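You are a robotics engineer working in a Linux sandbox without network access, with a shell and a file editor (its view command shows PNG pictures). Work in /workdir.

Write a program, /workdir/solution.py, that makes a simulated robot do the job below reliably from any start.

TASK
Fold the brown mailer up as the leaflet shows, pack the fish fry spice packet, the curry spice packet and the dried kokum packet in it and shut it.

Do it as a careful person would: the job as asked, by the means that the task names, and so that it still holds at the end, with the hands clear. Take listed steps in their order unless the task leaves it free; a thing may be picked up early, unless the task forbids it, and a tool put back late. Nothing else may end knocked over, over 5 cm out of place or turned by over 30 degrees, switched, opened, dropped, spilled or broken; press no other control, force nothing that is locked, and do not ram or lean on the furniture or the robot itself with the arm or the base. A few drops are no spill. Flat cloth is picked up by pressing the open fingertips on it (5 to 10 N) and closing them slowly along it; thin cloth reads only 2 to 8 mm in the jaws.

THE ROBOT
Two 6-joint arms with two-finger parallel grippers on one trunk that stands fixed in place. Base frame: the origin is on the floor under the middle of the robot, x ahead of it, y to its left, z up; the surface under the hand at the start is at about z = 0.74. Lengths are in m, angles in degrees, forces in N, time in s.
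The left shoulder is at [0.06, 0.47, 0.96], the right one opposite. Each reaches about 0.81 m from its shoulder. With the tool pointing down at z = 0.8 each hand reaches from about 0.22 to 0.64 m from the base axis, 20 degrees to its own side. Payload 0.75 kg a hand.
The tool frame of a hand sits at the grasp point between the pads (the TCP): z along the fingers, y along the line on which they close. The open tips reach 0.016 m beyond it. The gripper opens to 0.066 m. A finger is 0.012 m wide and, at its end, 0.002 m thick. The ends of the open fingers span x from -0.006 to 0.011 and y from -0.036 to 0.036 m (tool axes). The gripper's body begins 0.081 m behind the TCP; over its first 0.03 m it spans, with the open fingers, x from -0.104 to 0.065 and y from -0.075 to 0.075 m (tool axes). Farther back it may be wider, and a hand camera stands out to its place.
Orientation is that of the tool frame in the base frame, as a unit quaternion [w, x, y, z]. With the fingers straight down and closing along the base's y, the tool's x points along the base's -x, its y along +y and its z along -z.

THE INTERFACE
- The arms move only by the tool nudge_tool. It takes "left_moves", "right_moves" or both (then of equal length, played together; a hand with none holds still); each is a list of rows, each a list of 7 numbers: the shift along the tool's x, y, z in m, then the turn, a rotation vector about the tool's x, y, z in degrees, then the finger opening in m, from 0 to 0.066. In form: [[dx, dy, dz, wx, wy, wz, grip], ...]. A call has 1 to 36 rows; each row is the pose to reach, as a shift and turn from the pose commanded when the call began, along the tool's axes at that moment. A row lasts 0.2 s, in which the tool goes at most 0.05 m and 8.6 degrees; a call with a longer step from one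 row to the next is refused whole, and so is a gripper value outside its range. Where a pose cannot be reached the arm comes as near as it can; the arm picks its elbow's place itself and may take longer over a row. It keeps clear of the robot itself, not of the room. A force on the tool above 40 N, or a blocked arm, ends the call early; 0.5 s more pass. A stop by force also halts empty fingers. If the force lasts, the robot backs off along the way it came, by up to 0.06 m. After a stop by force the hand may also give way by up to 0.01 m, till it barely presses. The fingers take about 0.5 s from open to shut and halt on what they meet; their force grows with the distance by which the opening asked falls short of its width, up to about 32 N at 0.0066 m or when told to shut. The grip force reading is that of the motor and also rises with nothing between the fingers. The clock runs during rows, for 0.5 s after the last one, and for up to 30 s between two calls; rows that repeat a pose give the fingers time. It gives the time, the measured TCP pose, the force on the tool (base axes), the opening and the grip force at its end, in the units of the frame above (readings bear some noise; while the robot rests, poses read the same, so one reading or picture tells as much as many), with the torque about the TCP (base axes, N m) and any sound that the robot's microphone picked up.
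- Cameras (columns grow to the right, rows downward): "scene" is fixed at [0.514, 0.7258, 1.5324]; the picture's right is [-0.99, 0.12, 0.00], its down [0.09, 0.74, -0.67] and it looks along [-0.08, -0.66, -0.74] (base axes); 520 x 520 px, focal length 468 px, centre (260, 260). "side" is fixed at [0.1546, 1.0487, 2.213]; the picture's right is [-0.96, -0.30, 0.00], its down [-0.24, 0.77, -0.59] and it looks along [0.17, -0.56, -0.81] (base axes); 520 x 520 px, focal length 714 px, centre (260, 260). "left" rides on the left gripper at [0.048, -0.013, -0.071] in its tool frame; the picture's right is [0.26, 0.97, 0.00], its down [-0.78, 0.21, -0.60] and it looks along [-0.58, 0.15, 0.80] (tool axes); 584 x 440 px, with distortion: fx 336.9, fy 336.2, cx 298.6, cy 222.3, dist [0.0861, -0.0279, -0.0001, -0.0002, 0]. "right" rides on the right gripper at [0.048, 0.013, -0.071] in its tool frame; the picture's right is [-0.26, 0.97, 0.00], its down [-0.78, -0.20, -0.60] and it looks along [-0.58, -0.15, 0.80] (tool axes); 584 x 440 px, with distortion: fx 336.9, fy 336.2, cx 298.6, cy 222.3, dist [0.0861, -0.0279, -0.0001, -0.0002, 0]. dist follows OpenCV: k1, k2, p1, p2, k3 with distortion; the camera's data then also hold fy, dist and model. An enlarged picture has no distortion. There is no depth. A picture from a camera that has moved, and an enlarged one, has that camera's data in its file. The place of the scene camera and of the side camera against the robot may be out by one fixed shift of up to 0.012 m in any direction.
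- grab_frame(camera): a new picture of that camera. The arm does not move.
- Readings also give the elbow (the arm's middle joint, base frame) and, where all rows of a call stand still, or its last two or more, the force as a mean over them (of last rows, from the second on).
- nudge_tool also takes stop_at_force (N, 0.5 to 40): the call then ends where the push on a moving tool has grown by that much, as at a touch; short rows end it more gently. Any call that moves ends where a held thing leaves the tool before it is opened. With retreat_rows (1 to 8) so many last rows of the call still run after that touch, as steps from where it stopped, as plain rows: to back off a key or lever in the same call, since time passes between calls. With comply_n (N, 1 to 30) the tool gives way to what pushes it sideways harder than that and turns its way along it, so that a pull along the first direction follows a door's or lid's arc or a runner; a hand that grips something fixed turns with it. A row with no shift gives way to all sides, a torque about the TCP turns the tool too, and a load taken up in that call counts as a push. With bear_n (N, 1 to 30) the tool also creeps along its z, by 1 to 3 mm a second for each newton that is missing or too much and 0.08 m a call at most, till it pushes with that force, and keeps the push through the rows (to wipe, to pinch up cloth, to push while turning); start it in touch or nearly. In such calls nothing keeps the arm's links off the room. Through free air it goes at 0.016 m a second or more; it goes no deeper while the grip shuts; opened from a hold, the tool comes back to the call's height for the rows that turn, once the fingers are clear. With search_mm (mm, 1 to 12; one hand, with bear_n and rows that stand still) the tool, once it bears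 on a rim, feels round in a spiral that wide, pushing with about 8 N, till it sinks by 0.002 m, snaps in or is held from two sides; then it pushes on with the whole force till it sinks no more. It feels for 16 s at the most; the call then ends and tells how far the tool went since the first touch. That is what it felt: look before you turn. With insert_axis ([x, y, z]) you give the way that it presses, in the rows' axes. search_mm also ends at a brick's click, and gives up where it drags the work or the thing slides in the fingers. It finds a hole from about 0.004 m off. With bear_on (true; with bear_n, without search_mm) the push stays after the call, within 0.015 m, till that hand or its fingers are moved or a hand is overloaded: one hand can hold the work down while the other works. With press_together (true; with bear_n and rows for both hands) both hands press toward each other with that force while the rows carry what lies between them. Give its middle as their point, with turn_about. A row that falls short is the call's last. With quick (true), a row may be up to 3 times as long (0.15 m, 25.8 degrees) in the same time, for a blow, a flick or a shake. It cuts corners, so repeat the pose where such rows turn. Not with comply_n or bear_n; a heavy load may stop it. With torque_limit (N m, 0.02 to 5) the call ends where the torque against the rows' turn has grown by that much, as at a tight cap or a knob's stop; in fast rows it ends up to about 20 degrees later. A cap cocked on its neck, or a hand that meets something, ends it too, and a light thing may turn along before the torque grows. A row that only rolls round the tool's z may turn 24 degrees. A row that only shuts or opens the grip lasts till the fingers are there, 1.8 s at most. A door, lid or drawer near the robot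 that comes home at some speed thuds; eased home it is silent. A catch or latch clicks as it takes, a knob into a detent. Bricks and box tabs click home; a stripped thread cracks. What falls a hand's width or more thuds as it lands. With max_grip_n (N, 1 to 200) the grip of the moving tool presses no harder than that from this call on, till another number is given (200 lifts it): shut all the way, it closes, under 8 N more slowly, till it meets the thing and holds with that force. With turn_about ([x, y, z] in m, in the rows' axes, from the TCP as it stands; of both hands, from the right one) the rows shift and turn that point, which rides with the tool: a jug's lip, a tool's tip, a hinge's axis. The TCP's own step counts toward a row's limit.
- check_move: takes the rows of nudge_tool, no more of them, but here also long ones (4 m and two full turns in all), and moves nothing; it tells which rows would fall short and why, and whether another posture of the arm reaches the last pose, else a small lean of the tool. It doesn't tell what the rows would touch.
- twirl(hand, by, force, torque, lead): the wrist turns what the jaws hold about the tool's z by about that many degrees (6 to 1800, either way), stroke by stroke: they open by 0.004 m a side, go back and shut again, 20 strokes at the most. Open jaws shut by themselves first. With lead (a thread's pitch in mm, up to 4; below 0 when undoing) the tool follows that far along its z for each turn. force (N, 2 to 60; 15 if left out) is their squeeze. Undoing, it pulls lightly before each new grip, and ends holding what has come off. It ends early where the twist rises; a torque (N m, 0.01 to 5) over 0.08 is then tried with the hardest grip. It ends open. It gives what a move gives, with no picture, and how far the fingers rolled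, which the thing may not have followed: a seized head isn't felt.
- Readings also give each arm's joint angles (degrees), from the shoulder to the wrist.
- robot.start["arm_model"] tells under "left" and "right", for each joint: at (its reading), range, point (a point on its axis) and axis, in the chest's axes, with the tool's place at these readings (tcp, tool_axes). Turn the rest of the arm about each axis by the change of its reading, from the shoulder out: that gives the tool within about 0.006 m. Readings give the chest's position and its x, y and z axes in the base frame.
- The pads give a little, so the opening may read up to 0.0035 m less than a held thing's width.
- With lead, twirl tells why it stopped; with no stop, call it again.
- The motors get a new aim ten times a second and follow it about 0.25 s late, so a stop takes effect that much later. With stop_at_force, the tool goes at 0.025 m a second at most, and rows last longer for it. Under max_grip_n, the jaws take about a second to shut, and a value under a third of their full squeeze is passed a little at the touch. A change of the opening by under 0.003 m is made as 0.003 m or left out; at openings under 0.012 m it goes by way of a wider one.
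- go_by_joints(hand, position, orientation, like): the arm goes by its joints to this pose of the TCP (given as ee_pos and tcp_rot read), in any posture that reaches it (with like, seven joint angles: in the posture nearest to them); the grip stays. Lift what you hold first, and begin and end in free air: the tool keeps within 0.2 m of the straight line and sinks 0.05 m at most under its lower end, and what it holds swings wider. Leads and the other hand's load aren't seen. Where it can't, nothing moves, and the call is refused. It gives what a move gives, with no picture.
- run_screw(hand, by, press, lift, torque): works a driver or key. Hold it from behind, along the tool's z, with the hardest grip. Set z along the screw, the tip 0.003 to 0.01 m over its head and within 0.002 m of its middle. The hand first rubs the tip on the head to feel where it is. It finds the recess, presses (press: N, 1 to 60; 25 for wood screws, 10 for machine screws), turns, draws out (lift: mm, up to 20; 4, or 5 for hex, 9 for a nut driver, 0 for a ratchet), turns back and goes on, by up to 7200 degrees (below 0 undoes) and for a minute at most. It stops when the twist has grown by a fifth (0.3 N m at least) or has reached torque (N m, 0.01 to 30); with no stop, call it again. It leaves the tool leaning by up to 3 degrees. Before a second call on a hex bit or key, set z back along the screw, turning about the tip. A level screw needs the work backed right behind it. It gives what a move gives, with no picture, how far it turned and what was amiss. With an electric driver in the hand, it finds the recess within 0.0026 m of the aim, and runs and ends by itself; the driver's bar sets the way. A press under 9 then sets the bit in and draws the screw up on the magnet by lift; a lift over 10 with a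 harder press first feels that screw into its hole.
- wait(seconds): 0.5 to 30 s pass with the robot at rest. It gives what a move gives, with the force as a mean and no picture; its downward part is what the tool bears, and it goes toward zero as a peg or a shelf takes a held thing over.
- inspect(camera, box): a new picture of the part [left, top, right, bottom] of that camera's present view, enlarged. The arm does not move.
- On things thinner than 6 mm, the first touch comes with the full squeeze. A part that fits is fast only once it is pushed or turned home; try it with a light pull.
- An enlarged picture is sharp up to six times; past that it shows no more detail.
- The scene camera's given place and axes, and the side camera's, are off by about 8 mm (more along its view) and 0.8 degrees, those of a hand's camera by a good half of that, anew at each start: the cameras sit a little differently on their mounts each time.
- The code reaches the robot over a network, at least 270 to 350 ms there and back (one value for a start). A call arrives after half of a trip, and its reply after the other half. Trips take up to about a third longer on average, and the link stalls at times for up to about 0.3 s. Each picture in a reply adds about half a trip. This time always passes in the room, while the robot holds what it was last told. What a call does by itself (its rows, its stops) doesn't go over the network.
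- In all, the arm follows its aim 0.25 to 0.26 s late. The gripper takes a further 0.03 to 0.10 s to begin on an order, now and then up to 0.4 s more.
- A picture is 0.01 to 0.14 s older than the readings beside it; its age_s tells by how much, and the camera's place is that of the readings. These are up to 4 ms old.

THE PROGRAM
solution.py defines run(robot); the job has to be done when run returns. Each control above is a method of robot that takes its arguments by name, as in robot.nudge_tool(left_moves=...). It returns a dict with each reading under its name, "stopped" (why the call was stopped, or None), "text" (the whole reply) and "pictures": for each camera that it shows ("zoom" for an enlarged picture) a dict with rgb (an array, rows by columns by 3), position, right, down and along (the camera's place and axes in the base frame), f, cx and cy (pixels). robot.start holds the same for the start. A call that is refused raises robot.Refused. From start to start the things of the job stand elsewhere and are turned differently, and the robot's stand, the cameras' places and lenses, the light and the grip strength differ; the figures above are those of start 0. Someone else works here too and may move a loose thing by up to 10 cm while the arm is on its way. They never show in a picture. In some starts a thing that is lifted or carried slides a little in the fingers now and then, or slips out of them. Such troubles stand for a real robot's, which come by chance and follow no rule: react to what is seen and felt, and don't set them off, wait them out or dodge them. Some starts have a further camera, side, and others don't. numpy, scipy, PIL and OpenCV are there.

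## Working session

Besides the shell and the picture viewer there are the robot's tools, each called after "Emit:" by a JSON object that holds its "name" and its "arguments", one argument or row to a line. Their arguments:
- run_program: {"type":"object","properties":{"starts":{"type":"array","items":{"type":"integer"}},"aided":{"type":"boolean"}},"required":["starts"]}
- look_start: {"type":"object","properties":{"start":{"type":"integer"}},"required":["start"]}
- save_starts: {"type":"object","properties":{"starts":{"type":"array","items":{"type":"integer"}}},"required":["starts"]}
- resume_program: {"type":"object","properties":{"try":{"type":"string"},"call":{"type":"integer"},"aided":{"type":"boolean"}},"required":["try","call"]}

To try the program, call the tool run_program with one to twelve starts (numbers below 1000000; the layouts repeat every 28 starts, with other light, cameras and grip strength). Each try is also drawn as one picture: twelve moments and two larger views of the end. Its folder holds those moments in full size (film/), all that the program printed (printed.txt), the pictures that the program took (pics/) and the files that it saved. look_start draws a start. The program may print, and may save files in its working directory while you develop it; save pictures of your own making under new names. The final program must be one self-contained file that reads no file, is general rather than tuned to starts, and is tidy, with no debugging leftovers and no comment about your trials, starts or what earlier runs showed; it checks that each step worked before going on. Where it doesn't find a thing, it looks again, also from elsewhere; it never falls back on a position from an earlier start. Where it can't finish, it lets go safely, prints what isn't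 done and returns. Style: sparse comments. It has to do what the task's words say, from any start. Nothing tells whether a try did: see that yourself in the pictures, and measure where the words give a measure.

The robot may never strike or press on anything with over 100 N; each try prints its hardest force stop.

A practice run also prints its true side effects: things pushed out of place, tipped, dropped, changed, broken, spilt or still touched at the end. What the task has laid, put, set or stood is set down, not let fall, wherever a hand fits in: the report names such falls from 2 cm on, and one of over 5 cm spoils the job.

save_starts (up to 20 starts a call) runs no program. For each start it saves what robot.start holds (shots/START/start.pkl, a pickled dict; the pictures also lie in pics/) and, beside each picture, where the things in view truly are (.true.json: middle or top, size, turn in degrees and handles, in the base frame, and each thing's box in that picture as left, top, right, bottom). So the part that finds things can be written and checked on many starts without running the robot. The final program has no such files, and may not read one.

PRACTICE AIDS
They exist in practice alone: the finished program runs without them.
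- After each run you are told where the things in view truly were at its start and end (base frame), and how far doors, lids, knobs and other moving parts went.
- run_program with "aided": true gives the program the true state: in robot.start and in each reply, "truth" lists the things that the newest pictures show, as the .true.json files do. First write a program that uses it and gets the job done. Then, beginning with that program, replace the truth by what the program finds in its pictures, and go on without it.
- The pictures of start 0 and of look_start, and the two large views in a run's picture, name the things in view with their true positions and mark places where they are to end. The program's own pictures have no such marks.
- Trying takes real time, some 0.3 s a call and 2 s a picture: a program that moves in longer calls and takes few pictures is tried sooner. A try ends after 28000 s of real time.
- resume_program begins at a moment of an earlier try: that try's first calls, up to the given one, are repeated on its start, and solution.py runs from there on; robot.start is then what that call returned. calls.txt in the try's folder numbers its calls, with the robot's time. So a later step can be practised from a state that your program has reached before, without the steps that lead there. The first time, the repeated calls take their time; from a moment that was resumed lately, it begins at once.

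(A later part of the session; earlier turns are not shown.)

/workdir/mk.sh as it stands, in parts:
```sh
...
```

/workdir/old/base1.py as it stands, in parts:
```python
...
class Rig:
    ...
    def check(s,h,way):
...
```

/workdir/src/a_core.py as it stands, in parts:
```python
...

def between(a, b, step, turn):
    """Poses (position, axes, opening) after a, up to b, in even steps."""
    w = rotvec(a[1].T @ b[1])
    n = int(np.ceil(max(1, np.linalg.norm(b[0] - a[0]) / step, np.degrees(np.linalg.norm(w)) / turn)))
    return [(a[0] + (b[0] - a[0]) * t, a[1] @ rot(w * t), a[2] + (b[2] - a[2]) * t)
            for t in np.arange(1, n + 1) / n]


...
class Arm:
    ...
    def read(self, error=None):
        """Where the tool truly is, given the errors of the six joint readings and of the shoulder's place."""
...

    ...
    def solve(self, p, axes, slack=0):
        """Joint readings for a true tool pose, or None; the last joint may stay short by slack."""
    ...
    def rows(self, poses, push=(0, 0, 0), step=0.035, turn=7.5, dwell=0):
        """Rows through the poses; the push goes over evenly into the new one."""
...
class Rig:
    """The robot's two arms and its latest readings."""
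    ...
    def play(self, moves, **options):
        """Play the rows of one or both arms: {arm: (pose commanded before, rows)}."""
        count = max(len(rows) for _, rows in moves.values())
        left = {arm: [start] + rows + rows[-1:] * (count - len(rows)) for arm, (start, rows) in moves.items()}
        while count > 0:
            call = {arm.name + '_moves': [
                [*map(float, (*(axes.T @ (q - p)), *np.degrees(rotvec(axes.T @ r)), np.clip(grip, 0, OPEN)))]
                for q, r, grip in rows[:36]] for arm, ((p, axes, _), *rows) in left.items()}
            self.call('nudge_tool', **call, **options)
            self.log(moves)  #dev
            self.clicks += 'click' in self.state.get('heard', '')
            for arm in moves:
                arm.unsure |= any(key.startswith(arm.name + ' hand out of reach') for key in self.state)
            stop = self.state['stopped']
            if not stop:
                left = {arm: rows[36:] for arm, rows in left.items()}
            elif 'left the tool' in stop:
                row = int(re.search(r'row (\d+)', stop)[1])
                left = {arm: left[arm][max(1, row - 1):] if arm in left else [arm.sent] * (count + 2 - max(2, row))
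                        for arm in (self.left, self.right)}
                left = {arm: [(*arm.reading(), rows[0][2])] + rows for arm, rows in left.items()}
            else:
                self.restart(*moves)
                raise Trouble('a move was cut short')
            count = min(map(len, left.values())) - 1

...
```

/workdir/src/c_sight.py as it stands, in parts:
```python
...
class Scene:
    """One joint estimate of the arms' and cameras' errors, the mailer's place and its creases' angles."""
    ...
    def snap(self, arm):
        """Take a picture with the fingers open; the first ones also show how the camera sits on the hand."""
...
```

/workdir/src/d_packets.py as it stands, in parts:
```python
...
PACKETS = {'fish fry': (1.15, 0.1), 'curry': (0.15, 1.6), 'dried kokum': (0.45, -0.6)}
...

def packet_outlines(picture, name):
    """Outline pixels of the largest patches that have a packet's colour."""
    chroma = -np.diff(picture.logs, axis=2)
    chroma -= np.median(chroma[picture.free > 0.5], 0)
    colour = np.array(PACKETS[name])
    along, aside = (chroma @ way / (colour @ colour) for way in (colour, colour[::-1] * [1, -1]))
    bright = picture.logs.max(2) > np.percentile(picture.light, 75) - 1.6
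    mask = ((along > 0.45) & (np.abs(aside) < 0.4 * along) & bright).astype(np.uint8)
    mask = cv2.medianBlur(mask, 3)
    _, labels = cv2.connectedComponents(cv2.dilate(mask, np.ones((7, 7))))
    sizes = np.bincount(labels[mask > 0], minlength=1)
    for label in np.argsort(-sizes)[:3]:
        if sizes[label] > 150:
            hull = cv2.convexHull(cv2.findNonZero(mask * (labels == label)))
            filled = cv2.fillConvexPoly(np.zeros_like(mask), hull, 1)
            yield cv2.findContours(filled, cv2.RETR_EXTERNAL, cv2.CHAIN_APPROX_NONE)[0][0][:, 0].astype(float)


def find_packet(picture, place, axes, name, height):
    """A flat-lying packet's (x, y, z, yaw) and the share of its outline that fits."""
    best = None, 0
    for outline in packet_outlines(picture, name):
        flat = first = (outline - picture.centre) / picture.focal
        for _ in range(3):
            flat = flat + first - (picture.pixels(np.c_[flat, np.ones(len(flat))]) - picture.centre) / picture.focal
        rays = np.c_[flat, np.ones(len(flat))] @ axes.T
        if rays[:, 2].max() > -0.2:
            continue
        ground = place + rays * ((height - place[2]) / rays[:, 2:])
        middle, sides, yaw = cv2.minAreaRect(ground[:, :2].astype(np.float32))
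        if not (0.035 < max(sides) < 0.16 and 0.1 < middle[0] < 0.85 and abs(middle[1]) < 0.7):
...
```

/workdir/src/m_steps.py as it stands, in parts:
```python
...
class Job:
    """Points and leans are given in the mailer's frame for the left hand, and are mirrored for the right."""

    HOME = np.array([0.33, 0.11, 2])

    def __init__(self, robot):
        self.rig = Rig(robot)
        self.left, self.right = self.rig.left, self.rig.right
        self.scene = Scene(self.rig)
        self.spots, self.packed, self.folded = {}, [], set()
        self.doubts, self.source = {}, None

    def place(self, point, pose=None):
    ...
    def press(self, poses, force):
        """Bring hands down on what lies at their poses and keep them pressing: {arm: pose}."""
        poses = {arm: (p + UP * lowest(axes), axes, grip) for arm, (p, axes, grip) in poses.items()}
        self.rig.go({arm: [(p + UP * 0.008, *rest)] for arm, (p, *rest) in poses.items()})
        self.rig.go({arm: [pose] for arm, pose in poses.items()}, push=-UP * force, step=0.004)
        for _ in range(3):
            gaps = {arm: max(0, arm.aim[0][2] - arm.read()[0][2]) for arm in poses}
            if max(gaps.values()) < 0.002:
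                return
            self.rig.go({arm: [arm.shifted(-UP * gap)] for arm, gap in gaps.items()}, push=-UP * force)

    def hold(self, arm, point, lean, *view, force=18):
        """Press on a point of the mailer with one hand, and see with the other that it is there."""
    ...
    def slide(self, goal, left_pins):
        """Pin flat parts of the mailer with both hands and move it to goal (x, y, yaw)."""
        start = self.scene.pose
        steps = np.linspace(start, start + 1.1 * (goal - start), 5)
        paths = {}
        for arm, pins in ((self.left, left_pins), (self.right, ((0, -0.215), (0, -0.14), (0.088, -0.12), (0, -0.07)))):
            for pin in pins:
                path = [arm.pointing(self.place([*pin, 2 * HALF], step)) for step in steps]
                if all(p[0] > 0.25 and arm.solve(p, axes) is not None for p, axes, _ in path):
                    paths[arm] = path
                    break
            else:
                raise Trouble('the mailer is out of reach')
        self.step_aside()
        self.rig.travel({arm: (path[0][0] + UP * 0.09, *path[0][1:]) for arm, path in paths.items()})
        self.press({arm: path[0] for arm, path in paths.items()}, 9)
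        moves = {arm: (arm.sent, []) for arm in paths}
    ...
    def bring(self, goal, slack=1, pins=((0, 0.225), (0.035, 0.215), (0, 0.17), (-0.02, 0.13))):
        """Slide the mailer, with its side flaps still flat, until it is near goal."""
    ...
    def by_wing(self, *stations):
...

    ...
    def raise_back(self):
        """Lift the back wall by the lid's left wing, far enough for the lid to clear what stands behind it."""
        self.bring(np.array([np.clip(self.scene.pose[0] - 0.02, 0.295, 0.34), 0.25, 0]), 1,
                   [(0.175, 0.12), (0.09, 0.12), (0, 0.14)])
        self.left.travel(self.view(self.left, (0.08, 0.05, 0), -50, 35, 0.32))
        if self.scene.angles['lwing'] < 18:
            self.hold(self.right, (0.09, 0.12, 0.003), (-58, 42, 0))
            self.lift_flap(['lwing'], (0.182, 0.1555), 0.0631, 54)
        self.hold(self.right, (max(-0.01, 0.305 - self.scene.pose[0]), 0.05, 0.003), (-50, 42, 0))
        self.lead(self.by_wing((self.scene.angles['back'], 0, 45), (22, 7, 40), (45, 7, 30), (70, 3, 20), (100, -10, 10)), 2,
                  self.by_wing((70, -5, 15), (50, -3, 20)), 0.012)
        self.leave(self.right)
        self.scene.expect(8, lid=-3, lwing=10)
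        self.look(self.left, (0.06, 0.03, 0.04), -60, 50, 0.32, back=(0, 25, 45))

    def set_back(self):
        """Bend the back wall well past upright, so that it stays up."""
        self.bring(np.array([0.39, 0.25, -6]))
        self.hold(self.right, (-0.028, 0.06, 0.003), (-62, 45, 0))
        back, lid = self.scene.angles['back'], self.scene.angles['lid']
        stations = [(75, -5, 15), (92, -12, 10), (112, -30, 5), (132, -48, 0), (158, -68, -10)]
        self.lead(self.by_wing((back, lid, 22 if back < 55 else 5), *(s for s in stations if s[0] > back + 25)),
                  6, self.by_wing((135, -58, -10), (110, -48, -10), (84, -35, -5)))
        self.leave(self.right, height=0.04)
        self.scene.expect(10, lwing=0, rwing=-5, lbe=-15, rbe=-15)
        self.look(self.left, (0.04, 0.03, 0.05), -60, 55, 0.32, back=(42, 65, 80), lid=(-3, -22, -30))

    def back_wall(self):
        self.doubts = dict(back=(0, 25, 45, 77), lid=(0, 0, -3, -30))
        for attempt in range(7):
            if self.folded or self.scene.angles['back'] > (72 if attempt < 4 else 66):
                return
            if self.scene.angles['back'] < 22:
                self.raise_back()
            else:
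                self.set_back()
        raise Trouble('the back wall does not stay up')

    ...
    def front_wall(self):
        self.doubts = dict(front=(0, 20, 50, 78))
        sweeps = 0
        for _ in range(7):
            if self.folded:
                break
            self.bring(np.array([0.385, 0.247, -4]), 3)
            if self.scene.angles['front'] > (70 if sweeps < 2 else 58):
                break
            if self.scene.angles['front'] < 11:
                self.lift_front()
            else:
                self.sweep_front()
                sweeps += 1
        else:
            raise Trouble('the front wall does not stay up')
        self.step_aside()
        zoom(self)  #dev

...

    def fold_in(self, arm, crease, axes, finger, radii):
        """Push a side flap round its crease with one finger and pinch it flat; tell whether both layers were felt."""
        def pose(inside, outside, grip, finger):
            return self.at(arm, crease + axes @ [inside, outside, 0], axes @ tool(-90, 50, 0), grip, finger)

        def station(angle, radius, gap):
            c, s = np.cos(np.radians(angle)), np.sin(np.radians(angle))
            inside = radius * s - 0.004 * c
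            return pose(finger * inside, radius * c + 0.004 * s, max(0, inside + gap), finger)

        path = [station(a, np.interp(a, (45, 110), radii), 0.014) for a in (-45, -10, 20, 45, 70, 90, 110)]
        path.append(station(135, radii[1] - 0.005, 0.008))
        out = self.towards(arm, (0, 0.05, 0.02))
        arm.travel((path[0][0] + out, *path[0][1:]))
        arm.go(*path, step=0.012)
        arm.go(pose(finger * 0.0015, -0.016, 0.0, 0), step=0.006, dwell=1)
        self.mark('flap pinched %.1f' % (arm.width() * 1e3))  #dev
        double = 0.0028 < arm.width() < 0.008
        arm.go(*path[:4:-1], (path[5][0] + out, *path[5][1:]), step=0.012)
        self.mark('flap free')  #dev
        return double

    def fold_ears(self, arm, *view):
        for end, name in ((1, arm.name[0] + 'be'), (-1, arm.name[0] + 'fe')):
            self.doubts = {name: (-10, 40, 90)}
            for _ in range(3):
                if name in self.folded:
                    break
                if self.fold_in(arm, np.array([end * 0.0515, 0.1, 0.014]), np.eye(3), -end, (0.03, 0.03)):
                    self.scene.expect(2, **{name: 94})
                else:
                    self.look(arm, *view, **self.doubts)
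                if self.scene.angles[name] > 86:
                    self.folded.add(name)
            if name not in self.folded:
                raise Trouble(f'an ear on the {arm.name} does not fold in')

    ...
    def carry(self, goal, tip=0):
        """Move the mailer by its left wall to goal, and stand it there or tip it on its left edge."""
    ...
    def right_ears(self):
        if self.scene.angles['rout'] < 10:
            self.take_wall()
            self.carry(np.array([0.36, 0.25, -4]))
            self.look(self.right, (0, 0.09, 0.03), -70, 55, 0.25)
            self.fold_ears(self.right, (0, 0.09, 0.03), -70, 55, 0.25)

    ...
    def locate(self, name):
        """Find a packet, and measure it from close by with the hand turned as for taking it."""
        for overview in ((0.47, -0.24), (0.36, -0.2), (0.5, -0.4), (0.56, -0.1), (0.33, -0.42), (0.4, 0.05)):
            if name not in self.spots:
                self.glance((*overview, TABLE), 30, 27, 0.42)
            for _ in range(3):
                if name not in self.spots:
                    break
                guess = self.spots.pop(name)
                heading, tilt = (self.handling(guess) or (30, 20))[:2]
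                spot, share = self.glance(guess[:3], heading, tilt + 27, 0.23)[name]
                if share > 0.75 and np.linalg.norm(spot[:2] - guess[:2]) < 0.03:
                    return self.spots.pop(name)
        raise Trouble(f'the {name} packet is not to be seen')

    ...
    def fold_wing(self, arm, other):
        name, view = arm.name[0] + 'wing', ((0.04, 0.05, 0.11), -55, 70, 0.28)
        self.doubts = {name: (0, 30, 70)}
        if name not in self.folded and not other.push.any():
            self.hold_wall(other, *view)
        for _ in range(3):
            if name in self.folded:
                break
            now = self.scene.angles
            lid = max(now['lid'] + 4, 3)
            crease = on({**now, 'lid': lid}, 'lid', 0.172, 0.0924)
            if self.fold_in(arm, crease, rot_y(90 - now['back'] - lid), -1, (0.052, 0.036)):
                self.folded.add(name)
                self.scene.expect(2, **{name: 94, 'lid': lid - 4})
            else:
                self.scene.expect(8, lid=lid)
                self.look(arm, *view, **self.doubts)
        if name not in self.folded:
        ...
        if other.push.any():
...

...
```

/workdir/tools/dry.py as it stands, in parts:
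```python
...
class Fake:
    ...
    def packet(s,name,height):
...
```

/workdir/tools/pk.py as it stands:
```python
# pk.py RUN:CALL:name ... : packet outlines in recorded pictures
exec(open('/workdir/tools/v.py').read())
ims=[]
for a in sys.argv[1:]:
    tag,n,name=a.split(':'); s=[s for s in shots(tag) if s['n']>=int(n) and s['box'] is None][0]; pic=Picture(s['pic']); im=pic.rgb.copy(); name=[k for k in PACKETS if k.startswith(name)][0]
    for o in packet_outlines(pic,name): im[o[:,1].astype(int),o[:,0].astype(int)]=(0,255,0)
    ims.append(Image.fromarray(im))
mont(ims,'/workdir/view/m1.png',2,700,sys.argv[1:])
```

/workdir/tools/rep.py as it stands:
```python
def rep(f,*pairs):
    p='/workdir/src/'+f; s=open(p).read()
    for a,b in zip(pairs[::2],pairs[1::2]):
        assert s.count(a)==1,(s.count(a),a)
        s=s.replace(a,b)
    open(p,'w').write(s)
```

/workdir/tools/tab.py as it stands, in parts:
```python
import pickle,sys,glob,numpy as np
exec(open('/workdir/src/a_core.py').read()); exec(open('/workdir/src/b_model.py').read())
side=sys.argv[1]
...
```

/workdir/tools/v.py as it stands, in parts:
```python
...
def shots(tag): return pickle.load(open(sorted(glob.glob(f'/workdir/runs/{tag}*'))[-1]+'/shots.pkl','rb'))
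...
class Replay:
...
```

```bash
cd /workdir && python3 - <<'E'
exec(open('/workdir/tools/rep.py').read())
rep('a_core.py',
"""            for arm in moves:
                arm.unsure |= any(key.startswith(arm.name + ' hand out of reach') for key in self.state)
            stop = self.state['stopped']
            if not stop:
                left = {arm: rows[36:] for arm, rows in left.items()}
""","""            short = {arm: text for arm in left for key, text in self.state.items() if arm.name + ' hand out of reach' in key}
            for arm in short:
                arm.unsure = True
            stop = self.state['stopped']
            if not stop:
                done = min([int(re.search(r'\\d+', text)[0]) for text in short.values()], default=36)
                left = {arm: rows[done:] for arm, rows in left.items()}
""",
"""def between(a, b, step, turn):
""","""def clear_of_stand(p, axes):
    \"\"\"Whether the gripper's body keeps off the robot's stand.\"\"\"
    corners = p + np.array(list(product((-0.03, 0.06), (-0.075, 0.075), (-0.081, -0.115)))) @ axes.T
    return np.maximum(corners[:, 0] - 0.175, corners[:, 2] - 0.835).min() > 0


def between(a, b, step, turn):
""")
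rep('d_packets.py',
"def packet_outlines(picture, name):","def packet_outlines(picture, name, strength):",
"(along > 0.45)","(along > strength)",
"    for outline in packet_outlines(picture, name):\n","    for outline in (*packet_outlines(picture, name, 0.45), *packet_outlines(picture, name, 0.22)):\n")
rep('m_steps.py',
"""            gaps = {arm: max(0, arm.aim[0][2] - arm.read()[0][2]) for arm in poses}
            if max(gaps.values()) < 0.002:
""","""            gaps = {arm: max(-0.004, arm.aim[0][2] - arm.read()[0][2]) for arm in poses}
            if max(map(abs, gaps.values())) < 0.002:
""",
"if all(p[0] > 0.25 and arm.solve(p, axes) is not None for p, axes, _ in path):","if all(clear_of_stand(p, axes) and arm.solve(p, axes) is not None for p, axes, _ in path):",
"""    HOME = np.array([0.33, 0.11, 2])
""","""    WORK = np.array([0.385, 0.235, -4])
    HOME = np.array([0.33, 0.11, 2])
""",
"""        self.bring(np.array([0.39, 0.25, -6]))
        self.hold(self.right, (-0.028, 0.06, 0.003), (-62, 45, 0))
""","""        self.bring(self.WORK + [0.012, 0, -2])
        self.hold(self.right, (-0.07, 0.06, 0.003), (-62, 45, 0))
""",
"(132, -48, 0), (158, -68, -10)]","(132, -48, 0), (155, -64, -10), (175, -76, -12)]",
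"self.by_wing((135, -58, -10), (110, -48, -10), (84, -35, -5))","self.by_wing((135, -60, -10), (110, -50, -10), (92, -40, -5))",
"lbe=-15, rbe=-15)","lbe=-24, rbe=-24)",
"back=(42, 65, 80), lid=(-3, -22, -30))","back=(42, 70, 87), lid=(-3, -25, -37))",
"dict(back=(0, 25, 45, 77), lid=(0, 0, -3, -30))","dict(back=(0, 25, 45, 70, 87), lid=(0, 0, -3, -25, -37))",
"(72 if attempt < 4 else 66)","(83 if attempt < 4 else 75)",
"self.bring(np.array([0.385, 0.247, -4]), 3)","self.bring(self.WORK, 2)",
"self.carry(np.array([0.36, 0.25, -4]))","self.carry(np.array([0.375, 0.24, -4]))",
"""        path = [station(a, np.interp(a, (45, 110), radii), 0.014) for a in (-45, -10,""","""        path = [station(a, np.interp(a, (45, 110), radii), 0.014) for a in (start, -10,""",
"def fold_in(self, arm, crease, axes, finger, radii):","def fold_in(self, arm, crease, axes, finger, radii, start):",
"-end, (0.03, 0.03)):","-end, (0.03, 0.03), -65):",
"-1, (0.052, 0.036)):","-1, (0.052, 0.036), -45):",
"if share > 0.75 and","if share > 0.68 and")
E
sed -i 's/packet_outlines(pic,name)/packet_outlines(pic,name,.22)/' tools/pk.py
cat > /tmp/t.py <<'E'
exec(open('/workdir/tools/c.py').read())
for tag,n in (('068_start13',14),('068_start13',24),('068_start13',34),('068_start11',203),('068_start16',48),('068_start0',189)):
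    c=pickle.load(open(f'/workdir/runs/{tag}/log.pkl','rb'))[n-1]; w,x,y,z=c['right_tcp_rot']; print(clear_of_stand(np.array(c['right_ee_pos']),Rotation.from_quat([x,y,z,w]).as_matrix()),end=' ')
print()
# packets
for d in ('068_start11','068_start21','068_start0','067_start5'):
    S=shots(d); K=pickle.load(open(f'/workdir/runs/{d}/check.pkl','rb')); k=pickle.loads(K['pack']); o=[]
    for s in [s for s in S if s['n']>k['n'] and s['cam']=='right'][:9]:
        rp=Replay(s['r']); rp.shot=s['pic']; rig=Rig(rp); sc=Scene(rig); sc.x=k['scene']['x']; sc.mounted={rig.right}; sc.snap(rig.right); r=[]
        for name in PACKETS:
            t=[v for a,v in s['T'].items() if a.startswith(name)]; x,sh=sc.packet(name,t[0]['centre'][2] if t else .752)
            if sh>.25: r.append('%s %.2f '%(name[0],sh)+('%.0f'%(np.linalg.norm((x[:3]-t[0]['centre'])[:2])*1e3) if t else 'FALSE'))
        o.append(' '.join(r))
    print(d,' | '.join(o))
E
python3 /tmp/t.py; ./mk.sh tries=3 && python3 tools/dry.py all
```

```text
True False False False False True 
068_start11 c 0.30 444 | f 0.96 5 c 0.95 6 d 0.94 10 | f 0.96 5 c 0.79 4 d 0.37 17 | f 0.95 3 | c 0.82 4 d 0.86 6 | c 0.83 4 d 0.82 6 | c 0.82 4 d 0.84 6 | c 0.82 4 d 0.84 6 | c 0.83 4 d 0.82 6
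068_start21  | f 0.94 4 c 0.95 5 d 0.95 4 | f 0.74 8 c 0.55 9 d 0.28 183 | f 0.82 8 c 0.78 9 d 0.27 183 | f 0.96 10 c 0.77 9 | f 0.96 10 c 0.77 9 d 0.26 184 | f 0.79 9 c 0.78 9 d 0.26 184 | f 0.79 8 c 0.77 9 d 0.27 184 | f 0.80 9 c 0.77 9 d 0.25 184
068_start0  | f 0.95 2 c 0.94 1 d 0.93 2 | f 0.96 1 c 0.82 1 d 0.42 3 | f 0.96 2 | c 0.96 2 d 0.97 2 | f 0.45 3 c 0.96 2 | d 0.95 2 | f 0.38 3 d 0.97 0 | d 0.91 32
067_start5  | f 0.95 3 c 0.94 6 d 0.76 10 | f 0.96 8 c 0.81 9 d 0.35 36 | f 0.96 6 | c 0.96 10 d 0.98 15 | c 0.96 5 | d 0.97 9 | d 0.97 6 | d 0.95 19
0 248 calls 556 s  7x LEAN right 4.5 45.0 [0.33 0.2  0.75] {('front_wall', 1090, 'l', 'hands'): -3}
4 248 calls 562 s  19x LEAN right 1.0 46.0 [0.3  0.2  0.75] {('front_wall', 1090, 'l', 'hands'): -3}
7 248 calls 559 s  4x LEAN right 1.0 46.0 [0.3  0.2  0.75] {('front_wall', 1090, 'l', 'hands'): -3}
11 248 calls 561 s  7x LEAN right 2.0 46.0 [0.31 0.2  0.75] {('front_wall', 1090, 'l', 'hands'): -3}
```

```bash
cd /workdir && sed -i 's/0.295, 0.34), 0.25, 0\]), 1,/0.295, 0.34), 0.24, 0]), 1,/' src/m_steps.py && ./mk.sh tries=0 stop=right_ears
```

```text
(no output)
```

Emit:
{"name": "run_program", "arguments": {
  "starts": [4,13,25],
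  "aided": true
}}

```text
start 4: the program ran to its end; ended at 352 s after 178 calls; force stops 0; side effects: spice mailer front is still touched; picture: runs/069_start4/film.png
truly, at the start (base frame, m): brown mailer middle [0.293, 0.215, 0.741], turned -60.0 degrees; fish fry spice packet middle [0.44, -0.294, 0.752], turned 39.0 degrees; brown mailer inside top [0.296, 0.217, 0.743], turned -60.0 degrees; curry spice packet middle [0.384, -0.217, 0.752], turned 32.0 degrees; dried kokum packet middle [0.328, -0.141, 0.752], turned 38.0 degrees; brown mailer right outer wall middle [0.362, 0.094, 0.741], turned to -0.0 degrees (shut 90.0, open 0.0); brown mailer right front ear middle [0.279, 0.066, 0.741], turned to -0.0 degrees (shut 90.0, open 0.0); brown mailer right wall top middle [0.382, 0.059, 0.741], turned to 0.0 degrees (shut 90.0, open 0.0); brown mailer right back ear middle [0.429, 0.152, 0.741], turned to 0.0 degrees (shut 90.0, open 0.0); brown mailer front wall middle [0.217, 0.172, 0.741], turned to -0.0 degrees (shut 90.0, open 0.0); brown mailer right inner wall middle [0.402, 0.026, 0.741], turned to 0.0 degrees (shut 90.0, open 0.0); narrow parcel tray middle [0.384, -0.217, 0.745], turned 36.0 degrees; brown mailer back wall middle [0.369, 0.259, 0.741], turned to -0.0 degrees (shut 90.0, open 0.0); brown mailer right lid wing middle [0.502, 0.199, 0.741], turned to 0.0 degrees (shut 90.0, open 0.0); brown mailer lid middle [0.444, 0.302, 0.741], turned to -0.0 degrees (shut 90.0, open 0.0); brown mailer left front ear middle [0.156, 0.279, 0.741], turned to -0.0 degrees (shut 90.0, open 0.0)
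truly, at the end (base frame, m): brown mailer middle [0.407, 0.228, 0.742], turned -100.0 degrees; fish fry spice packet middle [0.44, -0.294, 0.752], turned 39.0 degrees; brown mailer inside top [0.411, 0.227, 0.743], turned -100.0 degrees; curry spice packet middle [0.384, -0.217, 0.752], turned 32.0 degrees; dried kokum packet middle [0.328, -0.141, 0.752], turned 38.0 degrees; brown mailer right front ear middle [0.329, 0.118, 0.776], turned to -9.9 degrees (shut 90.0, open 0.0); brown mailer front wall middle [0.355, 0.237, 0.778], turned to 88.1 degrees (shut 90.0, open 0.0); brown mailer right outer wall middle [0.381, 0.09, 0.742], turned to 0.2 degrees (shut 90.0, open 0.0); brown mailer right back ear middle [0.453, 0.097, 0.773], turned to -26.3 degrees (shut 90.0, open 0.0); brown mailer right wall top middle [0.374, 0.051, 0.742], turned to -0.1 degrees (shut 90.0, open 0.0); brown mailer back wall middle [0.466, 0.217, 0.777], turned to 76.5 degrees (shut 90.0, open 0.0); brown mailer left front ear middle [0.381, 0.357, 0.777], turned to 11.0 degrees (shut 90.0, open 0.0); brown mailer left wall top middle [0.439, 0.405, 0.742], turned to -0.1 degrees (shut 90.0, open 0.0); brown mailer left lid wing middle [0.528, 0.326, 0.849], turned to -0.7 degrees (shut 90.0, open 0.0); brown mailer right lid wing middle [0.485, 0.092, 0.849], turned to -0.6 degrees (shut 90.0, open 0.0); brown mailer left inner wall middle [0.446, 0.443, 0.742], turned to 0.1 degrees (shut 90.0, open 0.0)
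truly, parts that move: brown mailer right outer wall turns from 90 (shut) to 0 (open) degrees: -0 at the start, -0 to 2.2 on the way, 0.2 at the end; brown mailer right front ear turns from 90 (shut) to 0 (open) degrees: -0 at the start, -25.1 to 0.3 on the way, -9.9 at the end; brown mailer right wall top turns from 90 (shut) to 0 (open) degrees: 0 at the start, -0.2 to 1.1 on the way, -0.1 at the end; brown mailer right back ear turns from 90 (shut) to 0 (open) degrees: 0 at the start, -65.9 to 0 on the way, -26.3 at the end; brown mailer front wall turns from 90 (shut) to 0 (open) degrees: -0 at the start, -0 to 134.8 on the way, 88.1 at the end; brown mailer right inner wall turns from 90 (shut) to 0 (open) degrees: 0 at the start, 0 to 0.2 on the way, 0.1 at the end; brown mailer back wall turns from 90 (shut) to 0 (open) degrees: -0 at the start, -0 to 143.3 on the way, 76.5 at the end; brown mailer right lid wing turns from 90 (shut) to 0 (open) degrees: 0 at the start, -1.6 to 0.1 on the way, -0.6 at the end
TROUBLE an ear on the left does not fold in
FAILED Trouble('an ear on the left does not fold in')

start 13: the program ran to its end; ended at 442 s after 218 calls; force stops 0; side effects: none; picture: runs/069_start13/film.png
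truly, at the start (base frame, m): brown mailer middle [0.31, 0.157, 0.741], turned -105.0 degrees; fish fry spice packet middle [0.359, -0.209, 0.752], turned -75.0 degrees; brown mailer inside top [0.314, 0.156, 0.743], turned -105.0 degrees; curry spice packet middle [0.452, -0.19, 0.752], turned -82.0 degrees; dried kokum packet middle [0.545, -0.17, 0.752], turned -76.0 degrees; brown mailer back wall middle [0.395, 0.133, 0.741], turned to -0.0 degrees (shut 90.0, open 0.0); brown mailer lid middle [0.478, 0.11, 0.741], turned to -0.0 degrees (shut 90.0, open 0.0); brown mailer left back ear middle [0.426, 0.252, 0.741], turned to 0.0 degrees (shut 90.0, open 0.0); brown mailer right back ear middle [0.36, 0.015, 0.741], turned to 0.0 degrees (shut 90.0, open 0.0); narrow parcel tray middle [0.452, -0.19, 0.745], turned -78.0 degrees; brown mailer left lid wing middle [0.509, 0.225, 0.741], turned to 0.0 degrees (shut 90.0, open 0.0); brown mailer right lid wing middle [0.445, -0.004, 0.741], turned to 0.0 degrees (shut 90.0, open 0.0); brown mailer left outer wall middle [0.347, 0.292, 0.741], turned to -0.0 degrees (shut 90.0, open 0.0); brown mailer right outer wall middle [0.272, 0.022, 0.741], turned to -0.0 degrees (shut 90.0, open 0.0); brown mailer front wall middle [0.225, 0.18, 0.741], turned to -0.0 degrees (shut 90.0, open 0.0); brown mailer tuck flap middle [0.558, 0.088, 0.741], turned to -0.0 degrees (shut 90.0, open 0.0)
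truly, at the end (base frame, m): brown mailer middle [0.389, 0.237, 0.741], turned -94.0 degrees; fish fry spice packet middle [0.359, -0.209, 0.752], turned -75.0 degrees; brown mailer inside top [0.393, 0.236, 0.743], turned -94.0 degrees; curry spice packet middle [0.452, -0.19, 0.752], turned -82.0 degrees; dried kokum packet middle [0.545, -0.17, 0.752], turned -76.0 degrees; brown mailer left wall top middle [0.397, 0.337, 0.814], turned to 93.0 degrees (shut 90.0, open 0.0); brown mailer left lid wing middle [0.476, 0.349, 0.857], turned to -2.1 degrees (shut 90.0, open 0.0); brown mailer right front ear middle [0.327, 0.118, 0.776], turned to -1.2 degrees (shut 90.0, open 0.0); brown mailer left outer wall middle [0.397, 0.34, 0.778], turned to 89.6 degrees (shut 90.0, open 0.0); brown mailer left inner wall middle [0.396, 0.333, 0.779], turned to 86.4 degrees (shut 90.0, open 0.0); brown mailer left front ear middle [0.368, 0.339, 0.777], turned to 89.5 degrees (shut 90.0, open 0.0); brown mailer left back ear middle [0.426, 0.334, 0.777], turned to 89.4 degrees (shut 90.0, open 0.0); brown mailer right lid wing middle [0.457, 0.112, 0.857], turned to -1.3 degrees (shut 90.0, open 0.0); brown mailer right outer wall middle [0.378, 0.097, 0.742], turned to 0.5 degrees (shut 90.0, open 0.0); brown mailer right wall top middle [0.375, 0.057, 0.742], turned to -0.1 degrees (shut 90.0, open 0.0); brown mailer right back ear middle [0.442, 0.112, 0.776], turned to -26.7 degrees (shut 90.0, open 0.0)
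truly, parts that move: brown mailer back wall turns from 90 (shut) to 0 (open) degrees: -0 at the start, -0 to 141.7 on the way, 88.4 at the end; brown mailer lid turns from 90 (shut) to 0 (open) degrees: -0 at the start, -52 to 1.7 on the way, -26.9 at the end; brown mailer left back ear turns from 90 (shut) to 0 (open) degrees: 0 at the start, -54.1 to 172 on the way, 89.4 at the end; brown mailer right back ear turns from 90 (shut) to 0 (open) degrees: 0 at the start, -54.1 to 0.4 on the way, -26.7 at the end; brown mailer left lid wing turns from 90 (shut) to 0 (open) degrees: 0 at the start, -12.4 to 60.8 on the way, -2.1 at the end; brown mailer right lid wing turns from 90 (shut) to 0 (open) degrees: 0 at the start, -1.6 to 1.2 on the way, -1.3 at the end; brown mailer left outer wall turns from 90 (shut) to 0 (open) degrees: -0 at the start, -0 to 90.4 on the way, 89.6 at the end; brown mailer right outer wall turns from 90 (shut) to 0 (open) degrees: -0 at the start, -0 to 2.1 on the way, 0.5 at the end

start 25: the program ran to its end; ended at 144 s after 77 calls; force stops 1, the hardest at 45 N; side effects: spice mailer front is still touched; spice mailer left dust is still touched; picture: runs/069_start25/film.png
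truly, at the start (base frame, m): brown mailer middle [0.376, 0.14, 0.741], turned -62.0 degrees; fish fry spice packet middle [0.651, -0.174, 0.752], turned 126.0 degrees; brown mailer inside top [0.379, 0.142, 0.743], turned -62.0 degrees; curry spice packet middle [0.571, -0.226, 0.752], turned 119.0 degrees; dried kokum packet middle [0.492, -0.278, 0.752], turned 125.0 degrees; brown mailer front wall middle [0.298, 0.099, 0.741], turned to -0.0 degrees (shut 90.0, open 0.0); brown mailer right front ear middle [0.357, -0.009, 0.741], turned to -0.0 degrees (shut 90.0, open 0.0); brown mailer right outer wall middle [0.442, 0.017, 0.741], turned to -0.0 degrees (shut 90.0, open 0.0); brown mailer right wall top middle [0.46, -0.019, 0.741], turned to 0.0 degrees (shut 90.0, open 0.0); brown mailer back wall middle [0.453, 0.182, 0.741], turned to -0.0 degrees (shut 90.0, open 0.0); brown mailer right back ear middle [0.51, 0.072, 0.741], turned to 0.0 degrees (shut 90.0, open 0.0); brown mailer left front ear middle [0.242, 0.208, 0.741], turned to -0.0 degrees (shut 90.0, open 0.0); brown mailer right inner wall middle [0.479, -0.053, 0.741], turned to 0.0 degrees (shut 90.0, open 0.0); brown mailer left outer wall middle [0.31, 0.264, 0.741], turned to -0.0 degrees (shut 90.0, open 0.0); brown mailer left back ear middle [0.394, 0.289, 0.741], turned to 0.0 degrees (shut 90.0, open 0.0); brown mailer left wall top middle [0.291, 0.299, 0.741], turned to 0.0 degrees (shut 90.0, open 0.0)
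truly, at the end (base frame, m): brown mailer middle [0.385, 0.233, 0.741], turned -94.0 degrees; fish fry spice packet middle [0.651, -0.174, 0.752], turned 126.0 degrees; brown mailer inside top [0.389, 0.233, 0.743], turned -94.0 degrees; curry spice packet middle [0.571, -0.226, 0.752], turned 119.0 degrees; dried kokum packet middle [0.492, -0.278, 0.752], turned 125.0 degrees; brown mailer left lid wing middle [0.388, 0.351, 0.836], turned to -11.4 degrees (shut 90.0, open 0.0); brown mailer right front ear middle [0.29, 0.117, 0.742], turned to 0.8 degrees (shut 90.0, open 0.0); brown mailer front wall middle [0.297, 0.239, 0.741], turned to 0.0 degrees (shut 90.0, open 0.0); brown mailer left back ear middle [0.421, 0.353, 0.767], turned to -13.3 degrees (shut 90.0, open 0.0); brown mailer right outer wall middle [0.375, 0.093, 0.742], turned to 0.0 degrees (shut 90.0, open 0.0); brown mailer left outer wall middle [0.395, 0.373, 0.742], turned to 0.3 degrees (shut 90.0, open 0.0); brown mailer right lid wing middle [0.365, 0.115, 0.836], turned to 0.1 degrees (shut 90.0, open 0.0); brown mailer right back ear middle [0.403, 0.109, 0.767], turned to -13.3 degrees (shut 90.0, open 0.0); brown mailer back wall middle [0.408, 0.231, 0.764], turned to 141.6 degrees (shut 90.0, open 0.0); brown mailer left wall top middle [0.398, 0.412, 0.742], turned to -0.1 degrees (shut 90.0, open 0.0); brown mailer lid middle [0.374, 0.234, 0.837], turned to -45.4 degrees (shut 90.0, open 0.0)
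truly, parts that move: brown mailer front wall turns from 90 (shut) to 0 (open) degrees: -0 at the start, -0 to 0.7 on the way, 0 at the end; brown mailer right front ear turns from 90 (shut) to 0 (open) degrees: -0 at the start, -0 to 0.8 on the way, 0.8 at the end; brown mailer right outer wall turns from 90 (shut) to 0 (open) degrees: -0 at the start, -0 to 0.8 on the way, 0 at the end; brown mailer right wall top turns from 90 (shut) to 0 (open) degrees: 0 at the start, -0.1 to 0 on the way, -0.1 at the end; brown mailer back wall turns from 90 (shut) to 0 (open) degrees: -0 at the start, -0 to 142.3 on the way, 141.6 at the end; brown mailer right back ear turns from 90 (shut) to 0 (open) degrees: 0 at the start, -17.4 to 0.2 on the way, -13.3 at the end; brown mailer left front ear turns from 90 (shut) to 0 (open) degrees: -0 at the start, -0 to 0.2 on the way, 0.2 at the end; brown mailer right inner wall turns from 90 (shut) to 0 (open) degrees: 0 at the start, 0 to 0.2 on the way, 0.1 at the end
TROUBLE a move was cut short
FAILED Trouble('a move was cut short')
```

```bash
cd /workdir && wc -l src/*.py && cat mk.sh && ls old runs 2>/dev/null | tail -30
```

```text
  304 src/a_core.py
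   52 src/b_model.py
  380 src/c_sight.py
   58 src/d_packets.py
  791 src/m_steps.py
   88 src/z_dev.py
 1673 total
#!/usr/bin/env python3
# ./mk.sh [stop=STAGE] [from=RUNPREFIX:CHECKPOINT[:STAGE]]
import sys,glob,pickle,base64,ast
o=dict(a.split('=') for a in sys.argv[1:]); s=''.join(open(f).read() for f in sorted(glob.glob('/workdir/src/*.py'))); R=None
if 'from' in o:
    r,c,*st=o['from'].split(':'); d=sorted(glob.glob(f'/workdir/runs/{r}*'))[-1]; b=pickle.load(open(d+'/check.pkl','rb'))[c]; R=((st or [c])[0],base64.b64encode(b).decode()); print('resume',d.split('/')[-1],'call',pickle.loads(b)['n'])
s+=f'TRIES={o.get("tries",2)}\nSTOP={o.get("stop")!r}\nRESUME={R!r}\n'; ast.parse(s); open('/workdir/solution.py','w').write(s)
055_start23
056_start23
057_start23
058_start23
059_start23
060_start23
061_start23
062_start23
063_start23
064_start23
065_start23
066_start0
066_start5
067_start0
067_start11
067_start25
067_start5
068_start0
068_start11
068_start13
068_start16
068_start18
068_start2
068_start21
068_start25
068_start4
068_start7
069_start13
069_start25
069_start4
```

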